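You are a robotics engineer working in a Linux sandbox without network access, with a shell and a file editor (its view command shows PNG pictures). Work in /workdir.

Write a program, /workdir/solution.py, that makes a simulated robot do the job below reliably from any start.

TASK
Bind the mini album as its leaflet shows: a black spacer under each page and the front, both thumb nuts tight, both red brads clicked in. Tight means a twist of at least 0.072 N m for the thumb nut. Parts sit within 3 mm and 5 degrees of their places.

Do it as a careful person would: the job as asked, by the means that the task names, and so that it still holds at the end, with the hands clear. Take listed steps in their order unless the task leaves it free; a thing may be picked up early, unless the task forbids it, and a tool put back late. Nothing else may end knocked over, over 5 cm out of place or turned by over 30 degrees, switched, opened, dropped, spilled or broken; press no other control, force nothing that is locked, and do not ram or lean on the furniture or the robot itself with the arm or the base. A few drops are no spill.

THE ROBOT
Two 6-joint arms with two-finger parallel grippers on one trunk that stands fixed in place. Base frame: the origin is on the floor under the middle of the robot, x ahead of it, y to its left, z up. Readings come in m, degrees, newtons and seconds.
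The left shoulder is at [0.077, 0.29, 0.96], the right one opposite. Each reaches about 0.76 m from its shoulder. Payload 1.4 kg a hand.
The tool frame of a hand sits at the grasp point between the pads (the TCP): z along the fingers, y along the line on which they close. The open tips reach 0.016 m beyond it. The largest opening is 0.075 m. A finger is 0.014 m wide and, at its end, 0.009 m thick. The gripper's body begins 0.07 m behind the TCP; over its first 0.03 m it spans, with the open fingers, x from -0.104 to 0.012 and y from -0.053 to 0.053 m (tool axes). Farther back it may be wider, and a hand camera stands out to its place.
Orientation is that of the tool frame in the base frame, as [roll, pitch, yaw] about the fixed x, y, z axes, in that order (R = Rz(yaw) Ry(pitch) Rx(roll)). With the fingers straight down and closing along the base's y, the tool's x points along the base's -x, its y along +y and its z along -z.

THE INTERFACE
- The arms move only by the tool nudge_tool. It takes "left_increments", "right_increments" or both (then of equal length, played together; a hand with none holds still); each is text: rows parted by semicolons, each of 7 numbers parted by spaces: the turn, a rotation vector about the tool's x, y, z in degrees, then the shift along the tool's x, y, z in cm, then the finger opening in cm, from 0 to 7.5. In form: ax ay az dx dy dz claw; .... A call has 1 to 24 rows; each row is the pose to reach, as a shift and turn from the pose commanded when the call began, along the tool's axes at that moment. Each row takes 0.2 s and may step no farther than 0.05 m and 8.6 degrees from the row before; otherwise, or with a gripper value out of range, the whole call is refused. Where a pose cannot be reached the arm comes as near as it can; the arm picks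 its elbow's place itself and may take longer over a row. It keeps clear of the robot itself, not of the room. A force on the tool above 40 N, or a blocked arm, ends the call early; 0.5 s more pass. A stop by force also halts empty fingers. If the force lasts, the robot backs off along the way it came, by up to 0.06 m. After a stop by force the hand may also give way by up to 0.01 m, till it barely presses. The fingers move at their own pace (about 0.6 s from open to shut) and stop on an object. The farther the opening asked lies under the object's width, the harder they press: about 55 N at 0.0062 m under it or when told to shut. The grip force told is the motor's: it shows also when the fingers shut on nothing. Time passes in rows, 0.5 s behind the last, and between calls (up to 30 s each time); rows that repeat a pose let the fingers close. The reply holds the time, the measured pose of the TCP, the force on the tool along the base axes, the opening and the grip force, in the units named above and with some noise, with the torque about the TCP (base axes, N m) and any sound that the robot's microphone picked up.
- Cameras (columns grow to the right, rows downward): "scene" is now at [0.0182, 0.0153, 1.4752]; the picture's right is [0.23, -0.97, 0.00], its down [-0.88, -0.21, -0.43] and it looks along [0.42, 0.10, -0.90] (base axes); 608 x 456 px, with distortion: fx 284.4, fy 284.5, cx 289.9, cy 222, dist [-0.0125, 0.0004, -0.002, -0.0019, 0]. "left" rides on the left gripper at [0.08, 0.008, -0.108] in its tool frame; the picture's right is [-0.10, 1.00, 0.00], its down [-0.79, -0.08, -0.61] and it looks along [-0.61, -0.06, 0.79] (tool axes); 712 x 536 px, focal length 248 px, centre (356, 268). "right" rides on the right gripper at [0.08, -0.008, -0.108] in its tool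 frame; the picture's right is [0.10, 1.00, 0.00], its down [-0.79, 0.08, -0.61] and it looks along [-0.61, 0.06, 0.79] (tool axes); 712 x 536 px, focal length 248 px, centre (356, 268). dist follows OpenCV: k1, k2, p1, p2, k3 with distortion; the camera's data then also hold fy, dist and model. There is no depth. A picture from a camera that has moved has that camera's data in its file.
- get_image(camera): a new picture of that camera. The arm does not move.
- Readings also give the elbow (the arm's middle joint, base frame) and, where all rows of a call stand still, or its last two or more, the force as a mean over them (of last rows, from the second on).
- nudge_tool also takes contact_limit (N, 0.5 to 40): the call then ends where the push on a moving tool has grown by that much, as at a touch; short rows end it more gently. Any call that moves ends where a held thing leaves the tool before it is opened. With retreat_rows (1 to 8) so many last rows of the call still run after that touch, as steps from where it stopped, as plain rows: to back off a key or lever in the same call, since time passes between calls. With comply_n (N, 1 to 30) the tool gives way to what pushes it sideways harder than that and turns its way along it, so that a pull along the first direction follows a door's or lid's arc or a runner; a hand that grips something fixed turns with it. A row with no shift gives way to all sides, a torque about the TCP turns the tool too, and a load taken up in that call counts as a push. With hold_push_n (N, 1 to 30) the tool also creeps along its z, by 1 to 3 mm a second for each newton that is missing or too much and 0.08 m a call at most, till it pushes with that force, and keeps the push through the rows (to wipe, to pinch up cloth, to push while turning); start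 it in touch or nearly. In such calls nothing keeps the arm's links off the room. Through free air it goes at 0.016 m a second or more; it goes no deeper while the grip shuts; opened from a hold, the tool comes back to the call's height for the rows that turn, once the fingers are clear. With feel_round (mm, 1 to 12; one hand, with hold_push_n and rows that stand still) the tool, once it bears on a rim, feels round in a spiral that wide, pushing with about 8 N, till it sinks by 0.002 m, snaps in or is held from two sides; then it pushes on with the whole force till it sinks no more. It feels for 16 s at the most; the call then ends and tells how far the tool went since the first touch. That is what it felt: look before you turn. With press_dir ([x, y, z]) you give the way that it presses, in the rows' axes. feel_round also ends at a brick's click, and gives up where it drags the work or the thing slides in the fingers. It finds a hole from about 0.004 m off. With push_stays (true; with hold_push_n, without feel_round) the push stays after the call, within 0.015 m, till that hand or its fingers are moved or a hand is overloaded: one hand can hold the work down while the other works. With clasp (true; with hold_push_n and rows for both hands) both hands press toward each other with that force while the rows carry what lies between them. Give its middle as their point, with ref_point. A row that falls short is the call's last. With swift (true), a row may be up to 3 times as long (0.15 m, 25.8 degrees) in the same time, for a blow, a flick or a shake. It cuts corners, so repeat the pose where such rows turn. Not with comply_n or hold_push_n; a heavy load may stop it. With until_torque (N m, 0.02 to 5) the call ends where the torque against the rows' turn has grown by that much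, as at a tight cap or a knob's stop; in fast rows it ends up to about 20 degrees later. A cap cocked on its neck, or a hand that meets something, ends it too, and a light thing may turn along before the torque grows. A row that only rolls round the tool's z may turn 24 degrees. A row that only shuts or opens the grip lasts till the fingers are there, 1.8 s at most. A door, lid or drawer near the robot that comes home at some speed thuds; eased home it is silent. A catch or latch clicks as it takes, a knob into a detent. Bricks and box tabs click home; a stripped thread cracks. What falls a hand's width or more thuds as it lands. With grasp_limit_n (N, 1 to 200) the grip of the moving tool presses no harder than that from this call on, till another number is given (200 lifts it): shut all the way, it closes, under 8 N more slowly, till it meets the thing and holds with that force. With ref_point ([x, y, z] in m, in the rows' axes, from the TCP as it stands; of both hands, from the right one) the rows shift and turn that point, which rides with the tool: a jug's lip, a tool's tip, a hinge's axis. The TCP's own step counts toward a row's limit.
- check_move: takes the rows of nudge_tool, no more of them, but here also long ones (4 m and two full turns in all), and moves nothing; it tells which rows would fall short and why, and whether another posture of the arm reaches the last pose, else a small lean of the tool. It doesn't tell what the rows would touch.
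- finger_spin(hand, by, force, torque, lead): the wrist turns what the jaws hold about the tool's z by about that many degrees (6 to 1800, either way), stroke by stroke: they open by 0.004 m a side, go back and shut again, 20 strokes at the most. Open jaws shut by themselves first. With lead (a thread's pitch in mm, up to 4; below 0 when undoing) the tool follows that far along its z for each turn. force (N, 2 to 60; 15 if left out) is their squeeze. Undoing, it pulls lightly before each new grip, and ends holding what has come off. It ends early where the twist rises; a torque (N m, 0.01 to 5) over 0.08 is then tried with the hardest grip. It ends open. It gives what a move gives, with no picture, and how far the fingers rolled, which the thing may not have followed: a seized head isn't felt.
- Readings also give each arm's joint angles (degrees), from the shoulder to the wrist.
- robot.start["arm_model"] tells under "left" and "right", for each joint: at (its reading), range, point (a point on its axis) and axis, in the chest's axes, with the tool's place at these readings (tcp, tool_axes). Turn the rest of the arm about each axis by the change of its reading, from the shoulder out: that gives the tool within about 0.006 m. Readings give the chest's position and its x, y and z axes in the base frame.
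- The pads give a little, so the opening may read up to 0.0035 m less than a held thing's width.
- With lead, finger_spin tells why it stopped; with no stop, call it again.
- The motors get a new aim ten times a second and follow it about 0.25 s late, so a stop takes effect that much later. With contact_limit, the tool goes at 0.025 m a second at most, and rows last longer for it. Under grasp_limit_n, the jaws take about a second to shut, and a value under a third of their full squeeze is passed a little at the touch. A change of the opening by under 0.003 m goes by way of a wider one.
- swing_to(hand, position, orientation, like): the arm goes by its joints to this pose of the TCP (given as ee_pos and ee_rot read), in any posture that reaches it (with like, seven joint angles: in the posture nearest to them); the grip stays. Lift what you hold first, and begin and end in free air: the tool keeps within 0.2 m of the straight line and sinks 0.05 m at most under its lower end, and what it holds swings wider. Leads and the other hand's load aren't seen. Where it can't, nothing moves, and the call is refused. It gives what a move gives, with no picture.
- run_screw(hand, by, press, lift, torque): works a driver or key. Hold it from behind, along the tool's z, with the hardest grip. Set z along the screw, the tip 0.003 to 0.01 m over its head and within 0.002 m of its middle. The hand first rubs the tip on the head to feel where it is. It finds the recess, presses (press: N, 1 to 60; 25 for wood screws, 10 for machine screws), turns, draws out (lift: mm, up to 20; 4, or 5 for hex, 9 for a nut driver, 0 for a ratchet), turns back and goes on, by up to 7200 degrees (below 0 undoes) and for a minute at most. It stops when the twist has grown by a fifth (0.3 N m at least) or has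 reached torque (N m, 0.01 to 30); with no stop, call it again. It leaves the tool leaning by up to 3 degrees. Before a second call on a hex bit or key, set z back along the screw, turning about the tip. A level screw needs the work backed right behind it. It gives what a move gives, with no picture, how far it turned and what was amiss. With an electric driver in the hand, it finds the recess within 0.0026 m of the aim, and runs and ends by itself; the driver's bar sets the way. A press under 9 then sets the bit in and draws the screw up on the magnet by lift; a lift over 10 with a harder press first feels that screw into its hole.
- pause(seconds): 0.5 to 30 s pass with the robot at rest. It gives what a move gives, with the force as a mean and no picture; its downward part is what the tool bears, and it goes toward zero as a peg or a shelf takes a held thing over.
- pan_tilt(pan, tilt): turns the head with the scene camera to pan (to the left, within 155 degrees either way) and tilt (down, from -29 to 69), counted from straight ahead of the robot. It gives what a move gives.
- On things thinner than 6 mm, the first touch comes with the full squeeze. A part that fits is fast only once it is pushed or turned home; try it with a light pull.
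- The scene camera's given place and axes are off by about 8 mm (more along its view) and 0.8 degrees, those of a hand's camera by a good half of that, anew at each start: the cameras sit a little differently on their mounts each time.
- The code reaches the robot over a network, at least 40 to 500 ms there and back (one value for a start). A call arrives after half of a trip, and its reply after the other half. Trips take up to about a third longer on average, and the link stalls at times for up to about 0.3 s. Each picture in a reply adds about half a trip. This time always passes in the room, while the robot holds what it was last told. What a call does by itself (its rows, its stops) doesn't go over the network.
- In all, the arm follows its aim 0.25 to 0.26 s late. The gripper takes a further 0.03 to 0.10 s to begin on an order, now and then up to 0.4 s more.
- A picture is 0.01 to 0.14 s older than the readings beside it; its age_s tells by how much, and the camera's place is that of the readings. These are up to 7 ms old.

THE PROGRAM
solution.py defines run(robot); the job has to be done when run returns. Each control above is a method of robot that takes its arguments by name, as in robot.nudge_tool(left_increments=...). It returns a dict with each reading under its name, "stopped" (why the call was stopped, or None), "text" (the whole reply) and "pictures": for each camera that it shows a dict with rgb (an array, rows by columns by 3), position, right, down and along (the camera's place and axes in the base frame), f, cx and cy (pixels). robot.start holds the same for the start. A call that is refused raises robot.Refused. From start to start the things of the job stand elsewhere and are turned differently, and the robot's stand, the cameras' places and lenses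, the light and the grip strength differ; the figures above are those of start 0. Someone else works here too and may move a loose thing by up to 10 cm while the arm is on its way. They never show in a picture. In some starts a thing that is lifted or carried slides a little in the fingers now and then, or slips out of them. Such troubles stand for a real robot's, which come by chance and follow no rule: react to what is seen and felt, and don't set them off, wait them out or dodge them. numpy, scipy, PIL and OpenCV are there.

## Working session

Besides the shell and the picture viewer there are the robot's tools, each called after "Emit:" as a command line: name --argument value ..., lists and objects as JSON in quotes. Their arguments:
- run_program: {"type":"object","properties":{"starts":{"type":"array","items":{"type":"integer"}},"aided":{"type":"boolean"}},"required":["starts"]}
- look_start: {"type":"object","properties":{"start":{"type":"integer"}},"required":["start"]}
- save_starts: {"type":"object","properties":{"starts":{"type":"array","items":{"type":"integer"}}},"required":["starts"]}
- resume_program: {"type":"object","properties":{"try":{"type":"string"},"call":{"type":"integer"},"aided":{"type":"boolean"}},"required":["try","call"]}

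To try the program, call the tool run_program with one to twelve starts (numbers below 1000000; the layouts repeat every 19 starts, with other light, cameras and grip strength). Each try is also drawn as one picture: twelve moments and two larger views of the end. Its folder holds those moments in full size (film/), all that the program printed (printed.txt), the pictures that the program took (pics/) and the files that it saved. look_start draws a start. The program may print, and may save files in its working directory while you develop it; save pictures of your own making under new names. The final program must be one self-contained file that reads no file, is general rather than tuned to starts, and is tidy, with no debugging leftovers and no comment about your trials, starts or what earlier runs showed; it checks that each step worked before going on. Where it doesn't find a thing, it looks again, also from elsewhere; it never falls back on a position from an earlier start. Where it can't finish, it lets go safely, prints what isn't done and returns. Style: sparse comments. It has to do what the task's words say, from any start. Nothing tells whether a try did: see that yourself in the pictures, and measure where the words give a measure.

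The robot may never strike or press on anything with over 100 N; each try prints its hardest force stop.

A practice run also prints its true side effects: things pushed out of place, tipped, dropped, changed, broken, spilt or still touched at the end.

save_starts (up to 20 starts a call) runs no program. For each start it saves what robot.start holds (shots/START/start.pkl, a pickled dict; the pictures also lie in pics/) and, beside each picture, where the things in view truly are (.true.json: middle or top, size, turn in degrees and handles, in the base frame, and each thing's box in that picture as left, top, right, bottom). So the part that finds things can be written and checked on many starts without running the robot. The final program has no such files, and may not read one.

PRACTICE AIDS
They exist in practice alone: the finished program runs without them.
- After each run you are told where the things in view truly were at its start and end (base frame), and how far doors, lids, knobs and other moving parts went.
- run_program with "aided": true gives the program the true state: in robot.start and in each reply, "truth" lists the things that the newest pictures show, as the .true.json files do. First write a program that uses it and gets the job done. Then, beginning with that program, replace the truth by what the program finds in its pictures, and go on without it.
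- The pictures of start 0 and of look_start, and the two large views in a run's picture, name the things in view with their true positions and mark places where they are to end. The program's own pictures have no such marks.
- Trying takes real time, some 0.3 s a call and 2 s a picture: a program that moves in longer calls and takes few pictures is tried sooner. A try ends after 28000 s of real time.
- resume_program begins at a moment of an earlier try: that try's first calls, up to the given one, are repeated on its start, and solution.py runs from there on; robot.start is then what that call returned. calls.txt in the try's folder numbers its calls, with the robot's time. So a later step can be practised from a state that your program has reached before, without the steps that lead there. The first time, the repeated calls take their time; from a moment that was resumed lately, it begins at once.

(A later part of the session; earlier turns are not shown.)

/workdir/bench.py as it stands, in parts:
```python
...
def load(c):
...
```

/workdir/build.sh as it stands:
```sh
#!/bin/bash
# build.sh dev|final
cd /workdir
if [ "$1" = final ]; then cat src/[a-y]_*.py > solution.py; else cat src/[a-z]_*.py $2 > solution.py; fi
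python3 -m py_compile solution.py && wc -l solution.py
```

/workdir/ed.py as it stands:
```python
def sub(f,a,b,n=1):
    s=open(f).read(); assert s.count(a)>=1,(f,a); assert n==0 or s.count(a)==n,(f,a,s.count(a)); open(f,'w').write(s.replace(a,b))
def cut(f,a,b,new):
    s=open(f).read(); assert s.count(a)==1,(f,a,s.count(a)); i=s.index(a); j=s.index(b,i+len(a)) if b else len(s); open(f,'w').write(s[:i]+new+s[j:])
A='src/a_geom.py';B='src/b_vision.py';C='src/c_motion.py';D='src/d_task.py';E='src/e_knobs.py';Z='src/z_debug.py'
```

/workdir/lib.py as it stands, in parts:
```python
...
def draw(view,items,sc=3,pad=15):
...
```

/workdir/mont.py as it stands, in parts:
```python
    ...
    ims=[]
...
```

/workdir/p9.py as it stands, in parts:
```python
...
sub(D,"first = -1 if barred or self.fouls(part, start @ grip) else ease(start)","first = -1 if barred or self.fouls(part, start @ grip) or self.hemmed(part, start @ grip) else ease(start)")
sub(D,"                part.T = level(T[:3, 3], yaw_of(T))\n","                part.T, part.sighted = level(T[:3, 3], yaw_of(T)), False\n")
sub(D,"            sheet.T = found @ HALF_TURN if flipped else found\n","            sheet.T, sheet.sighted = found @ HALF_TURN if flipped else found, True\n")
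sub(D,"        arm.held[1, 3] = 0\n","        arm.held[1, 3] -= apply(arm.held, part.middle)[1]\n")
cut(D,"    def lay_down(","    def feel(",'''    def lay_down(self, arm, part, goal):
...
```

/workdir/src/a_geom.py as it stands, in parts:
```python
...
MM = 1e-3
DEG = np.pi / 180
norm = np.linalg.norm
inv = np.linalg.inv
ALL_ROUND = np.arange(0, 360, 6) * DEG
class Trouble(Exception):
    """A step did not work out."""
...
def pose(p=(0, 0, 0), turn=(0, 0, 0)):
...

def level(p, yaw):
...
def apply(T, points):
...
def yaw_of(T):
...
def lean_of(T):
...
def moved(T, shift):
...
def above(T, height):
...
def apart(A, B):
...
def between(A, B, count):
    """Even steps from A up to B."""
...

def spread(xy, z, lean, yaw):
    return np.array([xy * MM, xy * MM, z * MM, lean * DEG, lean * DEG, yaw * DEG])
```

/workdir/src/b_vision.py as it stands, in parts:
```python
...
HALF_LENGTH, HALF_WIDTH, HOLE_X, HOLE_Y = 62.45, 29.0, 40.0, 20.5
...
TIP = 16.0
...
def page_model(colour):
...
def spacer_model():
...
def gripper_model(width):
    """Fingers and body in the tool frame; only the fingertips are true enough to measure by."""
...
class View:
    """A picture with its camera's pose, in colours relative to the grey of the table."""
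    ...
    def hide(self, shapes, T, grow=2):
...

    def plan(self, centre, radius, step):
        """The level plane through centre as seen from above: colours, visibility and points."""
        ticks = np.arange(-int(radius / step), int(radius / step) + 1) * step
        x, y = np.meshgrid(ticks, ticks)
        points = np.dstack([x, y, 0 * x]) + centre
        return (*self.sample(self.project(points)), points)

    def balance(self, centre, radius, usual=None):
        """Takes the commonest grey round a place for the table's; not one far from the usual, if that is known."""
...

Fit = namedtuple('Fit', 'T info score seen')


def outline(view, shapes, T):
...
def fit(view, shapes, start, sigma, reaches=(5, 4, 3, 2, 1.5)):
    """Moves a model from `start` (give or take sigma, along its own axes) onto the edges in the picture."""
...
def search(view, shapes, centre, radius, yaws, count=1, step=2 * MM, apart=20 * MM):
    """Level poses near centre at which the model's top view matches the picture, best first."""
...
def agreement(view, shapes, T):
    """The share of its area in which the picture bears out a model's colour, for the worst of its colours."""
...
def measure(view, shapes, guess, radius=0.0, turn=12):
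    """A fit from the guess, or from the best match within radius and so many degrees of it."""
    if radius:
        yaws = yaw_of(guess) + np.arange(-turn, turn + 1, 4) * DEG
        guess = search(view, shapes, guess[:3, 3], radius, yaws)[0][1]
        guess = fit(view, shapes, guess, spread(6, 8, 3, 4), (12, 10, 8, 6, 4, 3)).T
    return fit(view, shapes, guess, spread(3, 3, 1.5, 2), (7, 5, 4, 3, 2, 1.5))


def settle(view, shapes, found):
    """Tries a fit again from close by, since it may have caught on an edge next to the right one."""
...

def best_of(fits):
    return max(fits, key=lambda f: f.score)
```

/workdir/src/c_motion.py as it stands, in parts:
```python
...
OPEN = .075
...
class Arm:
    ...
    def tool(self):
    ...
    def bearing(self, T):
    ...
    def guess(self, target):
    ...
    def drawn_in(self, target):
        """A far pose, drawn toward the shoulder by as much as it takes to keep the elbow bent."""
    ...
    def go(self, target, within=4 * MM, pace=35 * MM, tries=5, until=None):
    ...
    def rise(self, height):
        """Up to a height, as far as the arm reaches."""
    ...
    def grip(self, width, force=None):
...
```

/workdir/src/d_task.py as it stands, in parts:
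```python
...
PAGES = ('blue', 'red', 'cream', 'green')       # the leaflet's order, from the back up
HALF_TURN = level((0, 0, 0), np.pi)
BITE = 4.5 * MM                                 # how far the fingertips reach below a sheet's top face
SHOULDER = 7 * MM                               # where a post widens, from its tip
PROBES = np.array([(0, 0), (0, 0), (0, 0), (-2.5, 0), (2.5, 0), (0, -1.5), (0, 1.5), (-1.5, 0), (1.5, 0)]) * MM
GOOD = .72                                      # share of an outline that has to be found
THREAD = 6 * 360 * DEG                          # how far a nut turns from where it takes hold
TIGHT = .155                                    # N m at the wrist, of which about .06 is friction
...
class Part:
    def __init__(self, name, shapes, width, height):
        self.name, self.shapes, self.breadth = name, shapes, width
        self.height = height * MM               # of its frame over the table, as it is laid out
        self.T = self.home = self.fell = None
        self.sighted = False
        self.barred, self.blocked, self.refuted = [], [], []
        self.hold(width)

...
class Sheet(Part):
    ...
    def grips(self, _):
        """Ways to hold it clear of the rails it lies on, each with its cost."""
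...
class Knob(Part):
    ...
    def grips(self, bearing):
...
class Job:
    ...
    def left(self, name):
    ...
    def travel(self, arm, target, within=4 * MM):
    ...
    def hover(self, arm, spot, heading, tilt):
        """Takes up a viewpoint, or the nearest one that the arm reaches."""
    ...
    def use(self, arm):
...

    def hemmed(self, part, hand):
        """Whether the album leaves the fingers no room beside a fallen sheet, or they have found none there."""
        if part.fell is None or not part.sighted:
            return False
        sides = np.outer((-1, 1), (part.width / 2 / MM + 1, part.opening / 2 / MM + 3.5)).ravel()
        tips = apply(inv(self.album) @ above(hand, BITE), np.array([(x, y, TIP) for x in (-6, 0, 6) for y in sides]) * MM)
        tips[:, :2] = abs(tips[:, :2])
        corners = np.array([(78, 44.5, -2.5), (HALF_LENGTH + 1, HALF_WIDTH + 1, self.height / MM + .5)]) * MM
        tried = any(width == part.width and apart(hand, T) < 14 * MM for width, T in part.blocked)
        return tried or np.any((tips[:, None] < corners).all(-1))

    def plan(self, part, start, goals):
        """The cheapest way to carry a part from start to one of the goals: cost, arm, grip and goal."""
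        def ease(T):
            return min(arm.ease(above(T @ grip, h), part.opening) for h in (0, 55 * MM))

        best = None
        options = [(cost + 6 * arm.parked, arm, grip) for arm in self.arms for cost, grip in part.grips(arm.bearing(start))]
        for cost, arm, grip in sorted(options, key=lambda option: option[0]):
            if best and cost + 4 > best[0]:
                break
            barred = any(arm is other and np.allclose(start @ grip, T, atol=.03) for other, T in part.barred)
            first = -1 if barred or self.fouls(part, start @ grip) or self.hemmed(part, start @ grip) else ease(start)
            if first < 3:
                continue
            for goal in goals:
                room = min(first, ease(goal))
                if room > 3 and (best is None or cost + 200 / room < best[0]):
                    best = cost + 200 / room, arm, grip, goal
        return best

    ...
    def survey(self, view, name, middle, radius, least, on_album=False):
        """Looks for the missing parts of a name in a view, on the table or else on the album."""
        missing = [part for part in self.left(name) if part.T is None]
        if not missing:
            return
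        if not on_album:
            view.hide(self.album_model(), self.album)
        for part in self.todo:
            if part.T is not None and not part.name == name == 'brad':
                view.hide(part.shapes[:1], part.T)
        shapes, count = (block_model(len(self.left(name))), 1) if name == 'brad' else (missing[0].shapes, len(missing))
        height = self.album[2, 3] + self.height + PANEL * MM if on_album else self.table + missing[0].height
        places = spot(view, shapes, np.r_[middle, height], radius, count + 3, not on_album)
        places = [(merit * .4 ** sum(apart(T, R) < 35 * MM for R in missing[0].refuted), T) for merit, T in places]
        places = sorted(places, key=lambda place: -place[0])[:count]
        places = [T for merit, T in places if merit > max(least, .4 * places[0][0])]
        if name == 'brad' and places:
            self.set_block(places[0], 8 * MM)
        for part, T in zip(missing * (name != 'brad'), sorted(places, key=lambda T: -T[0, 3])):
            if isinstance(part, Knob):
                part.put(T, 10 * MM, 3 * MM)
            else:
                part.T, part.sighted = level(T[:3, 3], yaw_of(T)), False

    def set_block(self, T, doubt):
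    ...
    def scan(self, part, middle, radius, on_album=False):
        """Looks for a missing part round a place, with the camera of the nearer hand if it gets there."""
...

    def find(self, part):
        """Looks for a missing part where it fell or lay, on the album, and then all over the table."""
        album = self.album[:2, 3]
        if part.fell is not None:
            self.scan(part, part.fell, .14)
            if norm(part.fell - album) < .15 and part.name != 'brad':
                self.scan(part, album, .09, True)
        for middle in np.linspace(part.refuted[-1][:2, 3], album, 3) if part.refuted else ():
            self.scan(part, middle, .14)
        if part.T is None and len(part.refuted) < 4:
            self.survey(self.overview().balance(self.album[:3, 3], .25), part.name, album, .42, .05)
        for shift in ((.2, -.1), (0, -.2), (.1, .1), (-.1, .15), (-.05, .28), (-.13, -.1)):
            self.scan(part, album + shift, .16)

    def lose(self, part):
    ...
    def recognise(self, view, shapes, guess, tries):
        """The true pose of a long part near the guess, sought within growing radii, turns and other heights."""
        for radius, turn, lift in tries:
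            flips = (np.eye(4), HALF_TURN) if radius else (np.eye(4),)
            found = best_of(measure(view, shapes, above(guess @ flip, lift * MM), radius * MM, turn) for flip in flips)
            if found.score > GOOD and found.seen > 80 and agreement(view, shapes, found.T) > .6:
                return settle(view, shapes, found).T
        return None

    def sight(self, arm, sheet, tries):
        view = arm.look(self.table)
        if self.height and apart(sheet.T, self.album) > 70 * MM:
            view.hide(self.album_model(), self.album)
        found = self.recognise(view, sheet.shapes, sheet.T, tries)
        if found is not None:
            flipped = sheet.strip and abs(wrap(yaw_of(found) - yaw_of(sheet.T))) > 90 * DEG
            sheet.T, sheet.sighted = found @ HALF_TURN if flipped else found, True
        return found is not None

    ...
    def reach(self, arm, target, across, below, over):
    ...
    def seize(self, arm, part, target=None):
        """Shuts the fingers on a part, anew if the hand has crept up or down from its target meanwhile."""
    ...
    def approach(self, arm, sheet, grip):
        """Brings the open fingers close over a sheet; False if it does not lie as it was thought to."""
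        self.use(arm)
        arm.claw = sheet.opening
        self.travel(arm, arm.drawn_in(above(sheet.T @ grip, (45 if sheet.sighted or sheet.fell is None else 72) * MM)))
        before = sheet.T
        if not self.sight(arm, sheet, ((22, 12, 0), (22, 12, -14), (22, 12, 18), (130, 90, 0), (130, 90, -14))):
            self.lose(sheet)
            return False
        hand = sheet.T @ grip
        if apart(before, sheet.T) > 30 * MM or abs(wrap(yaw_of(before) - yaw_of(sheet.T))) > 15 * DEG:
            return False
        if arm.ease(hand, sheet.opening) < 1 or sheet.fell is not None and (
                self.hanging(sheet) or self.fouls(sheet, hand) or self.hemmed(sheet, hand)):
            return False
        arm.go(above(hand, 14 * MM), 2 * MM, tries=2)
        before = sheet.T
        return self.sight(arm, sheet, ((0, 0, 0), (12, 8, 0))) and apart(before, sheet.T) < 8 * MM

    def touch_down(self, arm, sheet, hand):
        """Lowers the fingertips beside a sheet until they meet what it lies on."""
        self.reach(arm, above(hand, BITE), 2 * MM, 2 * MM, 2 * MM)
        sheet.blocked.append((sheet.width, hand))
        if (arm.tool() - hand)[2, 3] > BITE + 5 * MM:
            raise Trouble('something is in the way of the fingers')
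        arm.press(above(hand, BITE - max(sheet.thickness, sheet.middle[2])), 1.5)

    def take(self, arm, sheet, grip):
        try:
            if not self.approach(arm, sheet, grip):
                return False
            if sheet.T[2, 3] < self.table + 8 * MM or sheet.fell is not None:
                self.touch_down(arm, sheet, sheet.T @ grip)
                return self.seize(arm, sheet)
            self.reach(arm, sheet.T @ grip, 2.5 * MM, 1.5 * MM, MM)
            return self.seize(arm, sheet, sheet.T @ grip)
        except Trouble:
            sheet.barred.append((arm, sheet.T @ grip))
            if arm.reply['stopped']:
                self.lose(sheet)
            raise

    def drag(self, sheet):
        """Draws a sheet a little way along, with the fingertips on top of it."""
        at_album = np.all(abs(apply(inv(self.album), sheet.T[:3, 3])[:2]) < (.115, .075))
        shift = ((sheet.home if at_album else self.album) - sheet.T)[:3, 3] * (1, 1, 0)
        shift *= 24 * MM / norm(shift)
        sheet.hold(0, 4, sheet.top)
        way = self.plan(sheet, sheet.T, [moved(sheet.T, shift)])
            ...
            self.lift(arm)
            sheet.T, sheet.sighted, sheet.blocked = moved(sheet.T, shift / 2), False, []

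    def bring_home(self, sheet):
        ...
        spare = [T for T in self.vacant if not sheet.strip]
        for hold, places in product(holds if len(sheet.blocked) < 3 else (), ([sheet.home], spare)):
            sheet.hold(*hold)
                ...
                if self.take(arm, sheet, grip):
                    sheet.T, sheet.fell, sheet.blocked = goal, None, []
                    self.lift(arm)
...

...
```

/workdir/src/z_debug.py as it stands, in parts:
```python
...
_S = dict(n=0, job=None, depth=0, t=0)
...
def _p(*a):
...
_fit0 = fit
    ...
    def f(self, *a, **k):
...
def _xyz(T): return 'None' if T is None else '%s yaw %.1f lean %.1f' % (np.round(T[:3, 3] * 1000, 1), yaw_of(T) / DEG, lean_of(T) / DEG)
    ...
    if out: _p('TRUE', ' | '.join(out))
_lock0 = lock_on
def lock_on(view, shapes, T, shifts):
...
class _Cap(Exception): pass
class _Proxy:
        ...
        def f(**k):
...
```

```bash
cd /workdir; cp -r src src_v11a; cat > p10.py <<'EOF'
from ed import *
sub(B,"""        guess = search(view, shapes, guess[:3, 3], radius, yaws)[0][1]
""","""        guess = search(view, shapes, guess[:3, 3], radius, yaws)[0][1] @ inv(level(guess[:3, 3], yaw_of(guess))) @ guess
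""")
sub(B,"""def best_of(fits):""","""def credible(view, shapes, found):
    return found.score > GOOD and found.seen > 80 and agreement(view, shapes, found.T) > .6


def find_aslant(view, shapes, centre, radius):
    \"\"\"Poses near centre of a flat thing that may lean on something.\"\"\"
    leans = np.array([(0, 0, 0), (14, 0, 0), (-14, 0, 0), (0, 14, 0), (0, -14, 0)]) * DEG
    for _, T in search(view, shapes, centre, radius, ALL_ROUND, 4, 3 * MM, 25 * MM):
        starts = [T @ flip @ pose(turn=lean) for flip in (np.eye(4), HALF_TURN) for lean in leans]
        found = best_of(fit(view, shapes, start, spread(8, 12, 10, 6), (14, 11, 8, 6, 4, 3, 2)) for start in starts)
        found = settle(view, shapes, measure(view, shapes, found.T))
        if credible(view, shapes, found):
            yield found.T


def best_of(fits):""")
sub(B,"""Fit = namedtuple('Fit', 'T info score seen')
""","""Fit = namedtuple('Fit', 'T info score seen')
GOOD = .72                                      # share of an outline that has to be found
""")
sub(D,"""GOOD = .72                                      # share of an outline that has to be found
""","")
sub(D,"""HALF_TURN = level((0, 0, 0), np.pi)
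""","")
sub(A,"""def spread(xy, z, lean, yaw):
    return np.array([xy * MM, xy * MM, z * MM, lean * DEG, lean * DEG, yaw * DEG])
""","""def spread(xy, z, lean, yaw):
    return np.array([xy * MM, xy * MM, z * MM, lean * DEG, lean * DEG, yaw * DEG])


HALF_TURN = level((0, 0, 0), np.pi)
""")
sub(D,"""            if found.score > GOOD and found.seen > 80 and agreement(view, shapes, found.T) > .6:
""","""            if credible(view, shapes, found):
""")
sub(D,"""        self.sighted = False
        self.barred, self.blocked, self.refuted = [], [], []
""","""        self.barred, self.missed, self.refuted = [], [], []
""")
cut(D,"    def hemmed(self","    def plan(self",'''    def hemmed(self, part, hand):
        """Whether the album leaves the fingers no room beside a fallen sheet."""
        if part.fell is None or isinstance(part, Knob):
            return False
        sides = np.outer((-1, 1), (part.width / 2 / MM + 1, part.opening / 2 / MM + 3.5)).ravel()
        tips = apply(inv(self.album) @ above(hand, BITE), np.array([(x, y, TIP) for x in (-6, 0, 6) for y in sides]) * MM)
        tips[:, :2] = abs(tips[:, :2])
        corners = np.array([(78, 44.5, -2.5), (HALF_LENGTH + 1, HALF_WIDTH + 1, self.height / MM + .5)]) * MM
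        return np.any((tips[:, None] < corners).all(-1))

''')
sub(D,"""        options = [(cost + 6 * arm.parked, arm, grip) for arm in self.arms for cost, grip in part.grips(arm.bearing(start))]
""","""        options = [(cost + 6 * arm.parked + 12 * sum(apart(start @ grip, T) < 10 * MM for T in part.missed), arm, grip)
                   for arm in self.arms for cost, grip in part.grips(arm.bearing(start))]
""")
sub(D,"""                part.T, part.sighted = level(T[:3, 3], yaw_of(T)), False
""","""                part.T = level(T[:3, 3], yaw_of(T))
""")
sub(D,"""    def find(self, part):
        \"\"\"Looks for a missing part where it fell or lay, on the album, and then all over the table.\"\"\"
        album = self.album[:2, 3]
        if part.fell is not None:
            self.scan(part, part.fell, .14)
            if norm(part.fell - album) < .15 and part.name != 'brad':
""","""    def find_fallen(self, sheet):
        \"\"\"Looks steeply down on the place where a sheet fell, and on those round it.\"\"\"
        others = [part.T for part in self.left(sheet.name) if part.T is not None]
        for shift in np.array([(0, 0), (-70, 0), (0, 80), (0, -80), (70, 0)]) * MM:
            middle = level((*sheet.fell + shift, self.table + 18 * MM), 0)
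            arm = min(self.arms, key=lambda arm: norm(middle[:2, 3] - arm.points[0, :2]))
            self.use(arm)
            arm.claw = OPEN
            view = self.hover(arm, middle[:3, 3] + (0, 0, .1), arm.bearing(middle) + np.sin(2 * len(sheet.refuted)) * .6, 0)
            for T in find_aslant(view, sheet.shapes, middle[:3, 3], .1):
                if all(apart(T, other) > 14 * MM for other in others):
                    sheet.T = T
                    return

    def find(self, part):
        \"\"\"Looks for a missing part where it fell or lay, on the album, and then all over the table.\"\"\"
        album = self.album[:2, 3]
        if part.fell is not None and isinstance(part, Sheet):
            return self.find_fallen(part)
        if part.fell is not None:
            self.scan(part, part.fell, .14)
            if norm(part.fell - album) < .15 and part.name == 'nut':
""")
sub(D,"""            sheet.T, sheet.sighted = found @ HALF_TURN if flipped else found, True
""","""            sheet.T = found @ HALF_TURN if flipped else found
""")
sub(D,"""        self.travel(arm, arm.drawn_in(above(sheet.T @ grip, (45 if sheet.sighted or sheet.fell is None else 72) * MM)))
        before = sheet.T
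        if not self.sight(arm, sheet, ((22, 12, 0), (22, 12, -14), (22, 12, 18), (130, 90, 0), (130, 90, -14))):
            self.lose(sheet)
""","""        self.travel(arm, arm.drawn_in(above(sheet.T @ grip, 45 * MM)))
        before = sheet.T
        tries = ((22, 12, 0), (0, 0, 0), (22, 12, -14), (22, 12, 18), (130, 90, 0), (130, 90, -14))
        if not self.sight(arm, sheet, tries[:6 if sheet.fell is None else 4]):
            sheet.barred += [(arm, sheet.T @ grip)] * (sheet.fell is not None)
            self.lose(sheet)
""")
sub(D,"""        sheet.blocked.append((sheet.width, hand))
""","")
cut(D,"    def take(self","        except Trouble:",'''    def take(self, arm, sheet, grip):
        try:
            if not self.approach(arm, sheet, grip):
                return False
            hand, low = sheet.T @ grip, sheet.T[2, 3] < self.table + 8 * MM or sheet.fell is not None
            sheet.missed.append(hand)
            if low:
                self.touch_down(arm, sheet, hand)
            else:
                self.reach(arm, hand, 2.5 * MM, 1.5 * MM, MM)
            if self.seize(arm, sheet, None if low else hand):
                sheet.missed = []
            return not sheet.missed
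''')
sub(D,"""            sheet.T, sheet.sighted, sheet.blocked = moved(sheet.T, shift / 2), False, []
""","""            sheet.T, sheet.fell, sheet.missed = None, sheet.T[:2, 3], []
""")
sub(D,"holds if len(sheet.blocked) < 3 else ()","holds[len(sheet.missed) // 2:]")
sub(D,"sheet.T, sheet.fell, sheet.blocked = goal, None, []","sheet.T, sheet.fell = goal, None")
EOF
python3 p10.py; grep -n "sighted\|blocked" src/*.py; ./build.sh final; python3 lint.py
cat > an91.py <<'EOF'
from lib import *
import sys,time
def views(run):
    L=pickle.load(open(f'runs/{run}/log.pkl','rb')); out={}
    files=sorted(glob.glob(f'runs/{run}/pics/*.png'))[3:]
    looks={l[1]:l for l in L if l[0]=='look'}
    return looks,files
def view_of(run,n):
    looks,files=views(run); l=looks[n]; f=files[n-1]; assert l[2] in f,(f,l[2])
    pic=json.load(open(f[:-4]+'.json')); pic['rgb']=cv2.imread(f)[...,::-1]
    v=View(pic,l[4]); v.hide(gripper_model(l[7]),l[5]); return v.balance(np.r_[l[5][:2,3],l[12]],.15),l
if __name__=='__main__':
  for run,n,sh,c in (('024_start89',70,spacer_model(),(.385,-.02)),('024_start89',71,spacer_model(),(.385,-.02)),('024_start90',78,page_model('cream'),(.404,-.078)),('024_start90',79,page_model('cream'),(.404,-.078))):
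    v,l=view_of(run,n); t=time.time()
    print(run,n,[(np.round(T[:3,3]*1000),round(yaw_of(T)/DEG),round(lean_of(T)/DEG)) for T in find_aslant(v,sh,np.r_[c,l[12]+.018],.1)],time.time()-t)
EOF
python3 an91.py
```

```text
1898 solution.py
unused globals ['lean_of', 'run']
unknown attrs {'score', 'seen'}
unused methods set() unused attrs set()Traceback (most recent call last):
  File "/workdir/an91.py", line 14, in <module>
    v,l=view_of(run,n); t=time.time()
        ~~~~~~~^^^^^^^
  File "/workdir/an91.py", line 9, in view_of
    looks,files=views(run); l=looks[n]; f=files[n-1]; assert l[2] in f,(f,l[2])
                                                             ^^^^^^^^^
AssertionError: ('runs/024_start89/pics/301_scene.png', 'right')
```

```bash
cd /workdir; ls runs/024_start89/pics/*.png | sed -n '1,8p;70,76p'; cat > an91.py <<'EOF'
from lib import *
import sys,time
def view_of(run,n):
    L=pickle.load(open(f'runs/{run}/log.pkl','rb'))
    looks=[l for l in L if l[0]=='look']
    files=[f for f in sorted(glob.glob(f'runs/{run}/pics/*.png'),key=lambda f:int(f.split('/')[-1].split('_')[0])) if 'scene' not in f and '/000_' not in f]
    k=[l[1] for l in looks].index(n); l=looks[k]; f=files[k]; assert l[2] in f,(f,l[2])
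    pic=json.load(open(f[:-4]+'.json')); pic['rgb']=cv2.imread(f)[...,::-1]
    v=View(pic,l[4]); v.hide(gripper_model(l[7]),l[5]); return v.balance(np.r_[l[5][:2,3],l[12]],.15),l
if __name__=='__main__':
  for run,n,sh,c in (('024_start89',70,spacer_model(),(.385,-.02)),('024_start89',71,spacer_model(),(.385,-.02)),('024_start90',78,page_model('cream'),(.404,-.078)),('024_start90',79,page_model('cream'),(.404,-.078))):
    v,l=view_of(run,n); t=time.time()
    print(run,n,[(np.round(T[:3,3]*1000),round(yaw_of(T)/DEG),round(lean_of(T)/DEG)) for T in find_aslant(v,sh,np.r_[c,l[12]+.018],.1)],time.time()-t)
EOF
python3 an91.py
```

```text
runs/024_start89/pics/000_left.png
runs/024_start89/pics/000_right.png
runs/024_start89/pics/000_scene.png
runs/024_start89/pics/003_scene.png
runs/024_start89/pics/006_left.png
runs/024_start89/pics/008_left.png
runs/024_start89/pics/011_left.png
runs/024_start89/pics/013_left.png
runs/024_start89/pics/285_left.png
runs/024_start89/pics/298_right.png
runs/024_start89/pics/299_right.png
runs/024_start89/pics/301_scene.png
runs/024_start89/pics/303_right.png
runs/024_start89/pics/305_right.png
runs/024_start89/pics/308_left.png
024_start89 70 [(array([396.,  77., 757.]), -127, 6)] 2.4219162464141846
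024_start89 71 [(array([394.,  74., 760.]), 52, 4)] 2.0097477436065674
024_start90 78 [(array([408., -94., 763.]), -14, 20)] 2.448479175567627
024_start90 79 [(array([409., -93., 764.]), -14, 20)] 2.514003276824951
```

```bash
cd /workdir; cat > an92.py <<'EOF'
from an91 import *
v,l=view_of('024_start89',71); sh=spacer_model(); c=np.r_[.385,-.02,l[12]+.018]
items=[]
for s,T in search(v,sh,c,.1,ALL_ROUND,4,3*MM,25*MM): print(s,np.round(T[:3,3]*1000),yaw_of(T)/DEG)
for T in find_aslant(v,sh,c,.1):
    f=fit(v,sh,T,spread(1,1,1,1),(2,1.5)); print(f.score,f.seen,agreement(v,sh,T)); items.append((sh,T))
cv2.imwrite('v/a.png',draw(v,items,4,50))
EOF
python3 an92.py
```

```text
0.2865903973579407 [442.  61. 768.] 48.0
0.2516409158706665 [400. -17. 768.] 132.0
0.22353404760360718 [397.  79. 768.] 48.0
0.21515804529190063 [424.  40. 768.] 48.0
0.7543859649122807 86 0.6473645137342242
```

View /workdir/v/a.png

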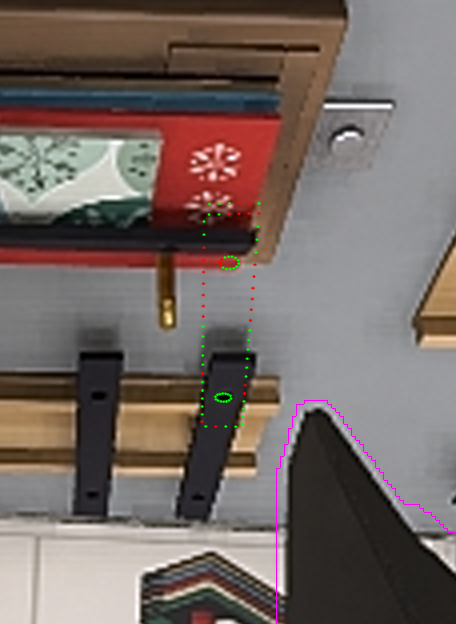

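```bash
cd /workdir; cat > p11.py <<'EOF'
from ed import *
cut(B,"def credible(view","def best_of(fits):",'''def find_aslant(view, shapes, centre, radius):
    """Poses near centre of a flat thing that may lean on something, best first."""
    leans = np.array([(0, 0, 0), (14, 0, 0), (-14, 0, 0), (0, 14, 0), (0, -14, 0)]) * DEG
    places = []
    for _, T in search(view, shapes, centre, radius, ALL_ROUND, 4, 3 * MM, 25 * MM):
        starts = [T @ flip @ pose(turn=lean) for flip in (np.eye(4), HALF_TURN) for lean in leans]
        found = best_of(fit(view, shapes, start, spread(8, 12, 10, 6), (14, 11, 8, 6, 4, 3, 2)) for start in starts)
        found = settle(view, shapes, measure(view, shapes, found.T))
        places.append((found.score * agreement(view, shapes, found.T) * (found.seen > 100), found.T))
    return [T for merit, T in sorted(places, key=lambda place: -place[0]) if merit > .55]


''')
sub(D,"""            if credible(view, shapes, found):
""","""            if found.score > GOOD and found.seen > 80 and agreement(view, shapes, found.T) > .6:
""")
sub(B,"""GOOD = .72                                      # share of an outline that has to be found
""","")
sub(D,"""THREAD = 6 *""","""GOOD = .72                                      # share of an outline that has to be found
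THREAD = 6 *""")
sub(Z,"_lock0 = lock_on","""_asl0 = find_aslant
def find_aslant(view, shapes, centre, radius):
    r = _asl0(view, shapes, centre, radius); _S.pop('fits', None)
    for T in r:
        f = _fit0(view, shapes, T, spread(1, 1, 1, 1), (2, 1.5)); _p('==== aslant o%03d' % view.num, _xyz(T), 'score %.2f agree %.2f' % (f.score, agreement(view, shapes, T)))
    if not r: _p('==== aslant o%03d none' % view.num)
    return r
_lock0 = lock_on""")
EOF
python3 p11.py; cat > x6.py <<'EOF'

def _patch(job, start):
    _S['cap'] = 2600
    rng = np.random.default_rng(int(abs(start['left_ee_pos'][0]) * 1e4 + abs(start['right_ee_pos'][1]) * 1e5))
    N = 10
    picks = set(rng.choice(N, 6, replace=False).tolist())
    order = list(job.todo)
    thread0 = job.thread
    def thread(arm, sheet, goal):
        if getattr(sheet, 'dropped', False) or order.index(sheet) not in picks: return thread0(arm, sheet, goal)
        sheet.dropped = True
        arm.rise(job.album[2, 3] + 68 * MM)
        end = moved(goal, job.album[:3, :3] @ (0, (-12 if sheet.strip else -22) * MM, 0)) @ inv(arm.held); end[2, 3] = arm.tool()[2, 3]
        k = rng.integers(2, 22); arm.go(arm.drawn_in(between(arm.tool(), end, 20)[min(k, 19)]), tries=1)
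        arm.grip(sheet.width + 12 * MM); arm.grip(0)
        print('DROP', sheet.name, k, round(_S['t']), end='; '); _p('==== DROP', sheet.name, k)
        raise Trouble('.')
    job.thread = thread
    fit0 = job.fit_part
    def fit_part(part):
        if order.index(part) >= N: raise _Cap()
        fit0(part)
    job.fit_part = fit_part
    _S['watch'] = ('album back',)
EOF
./build.sh dev x6.py
```

```text
2100 solution.py
```

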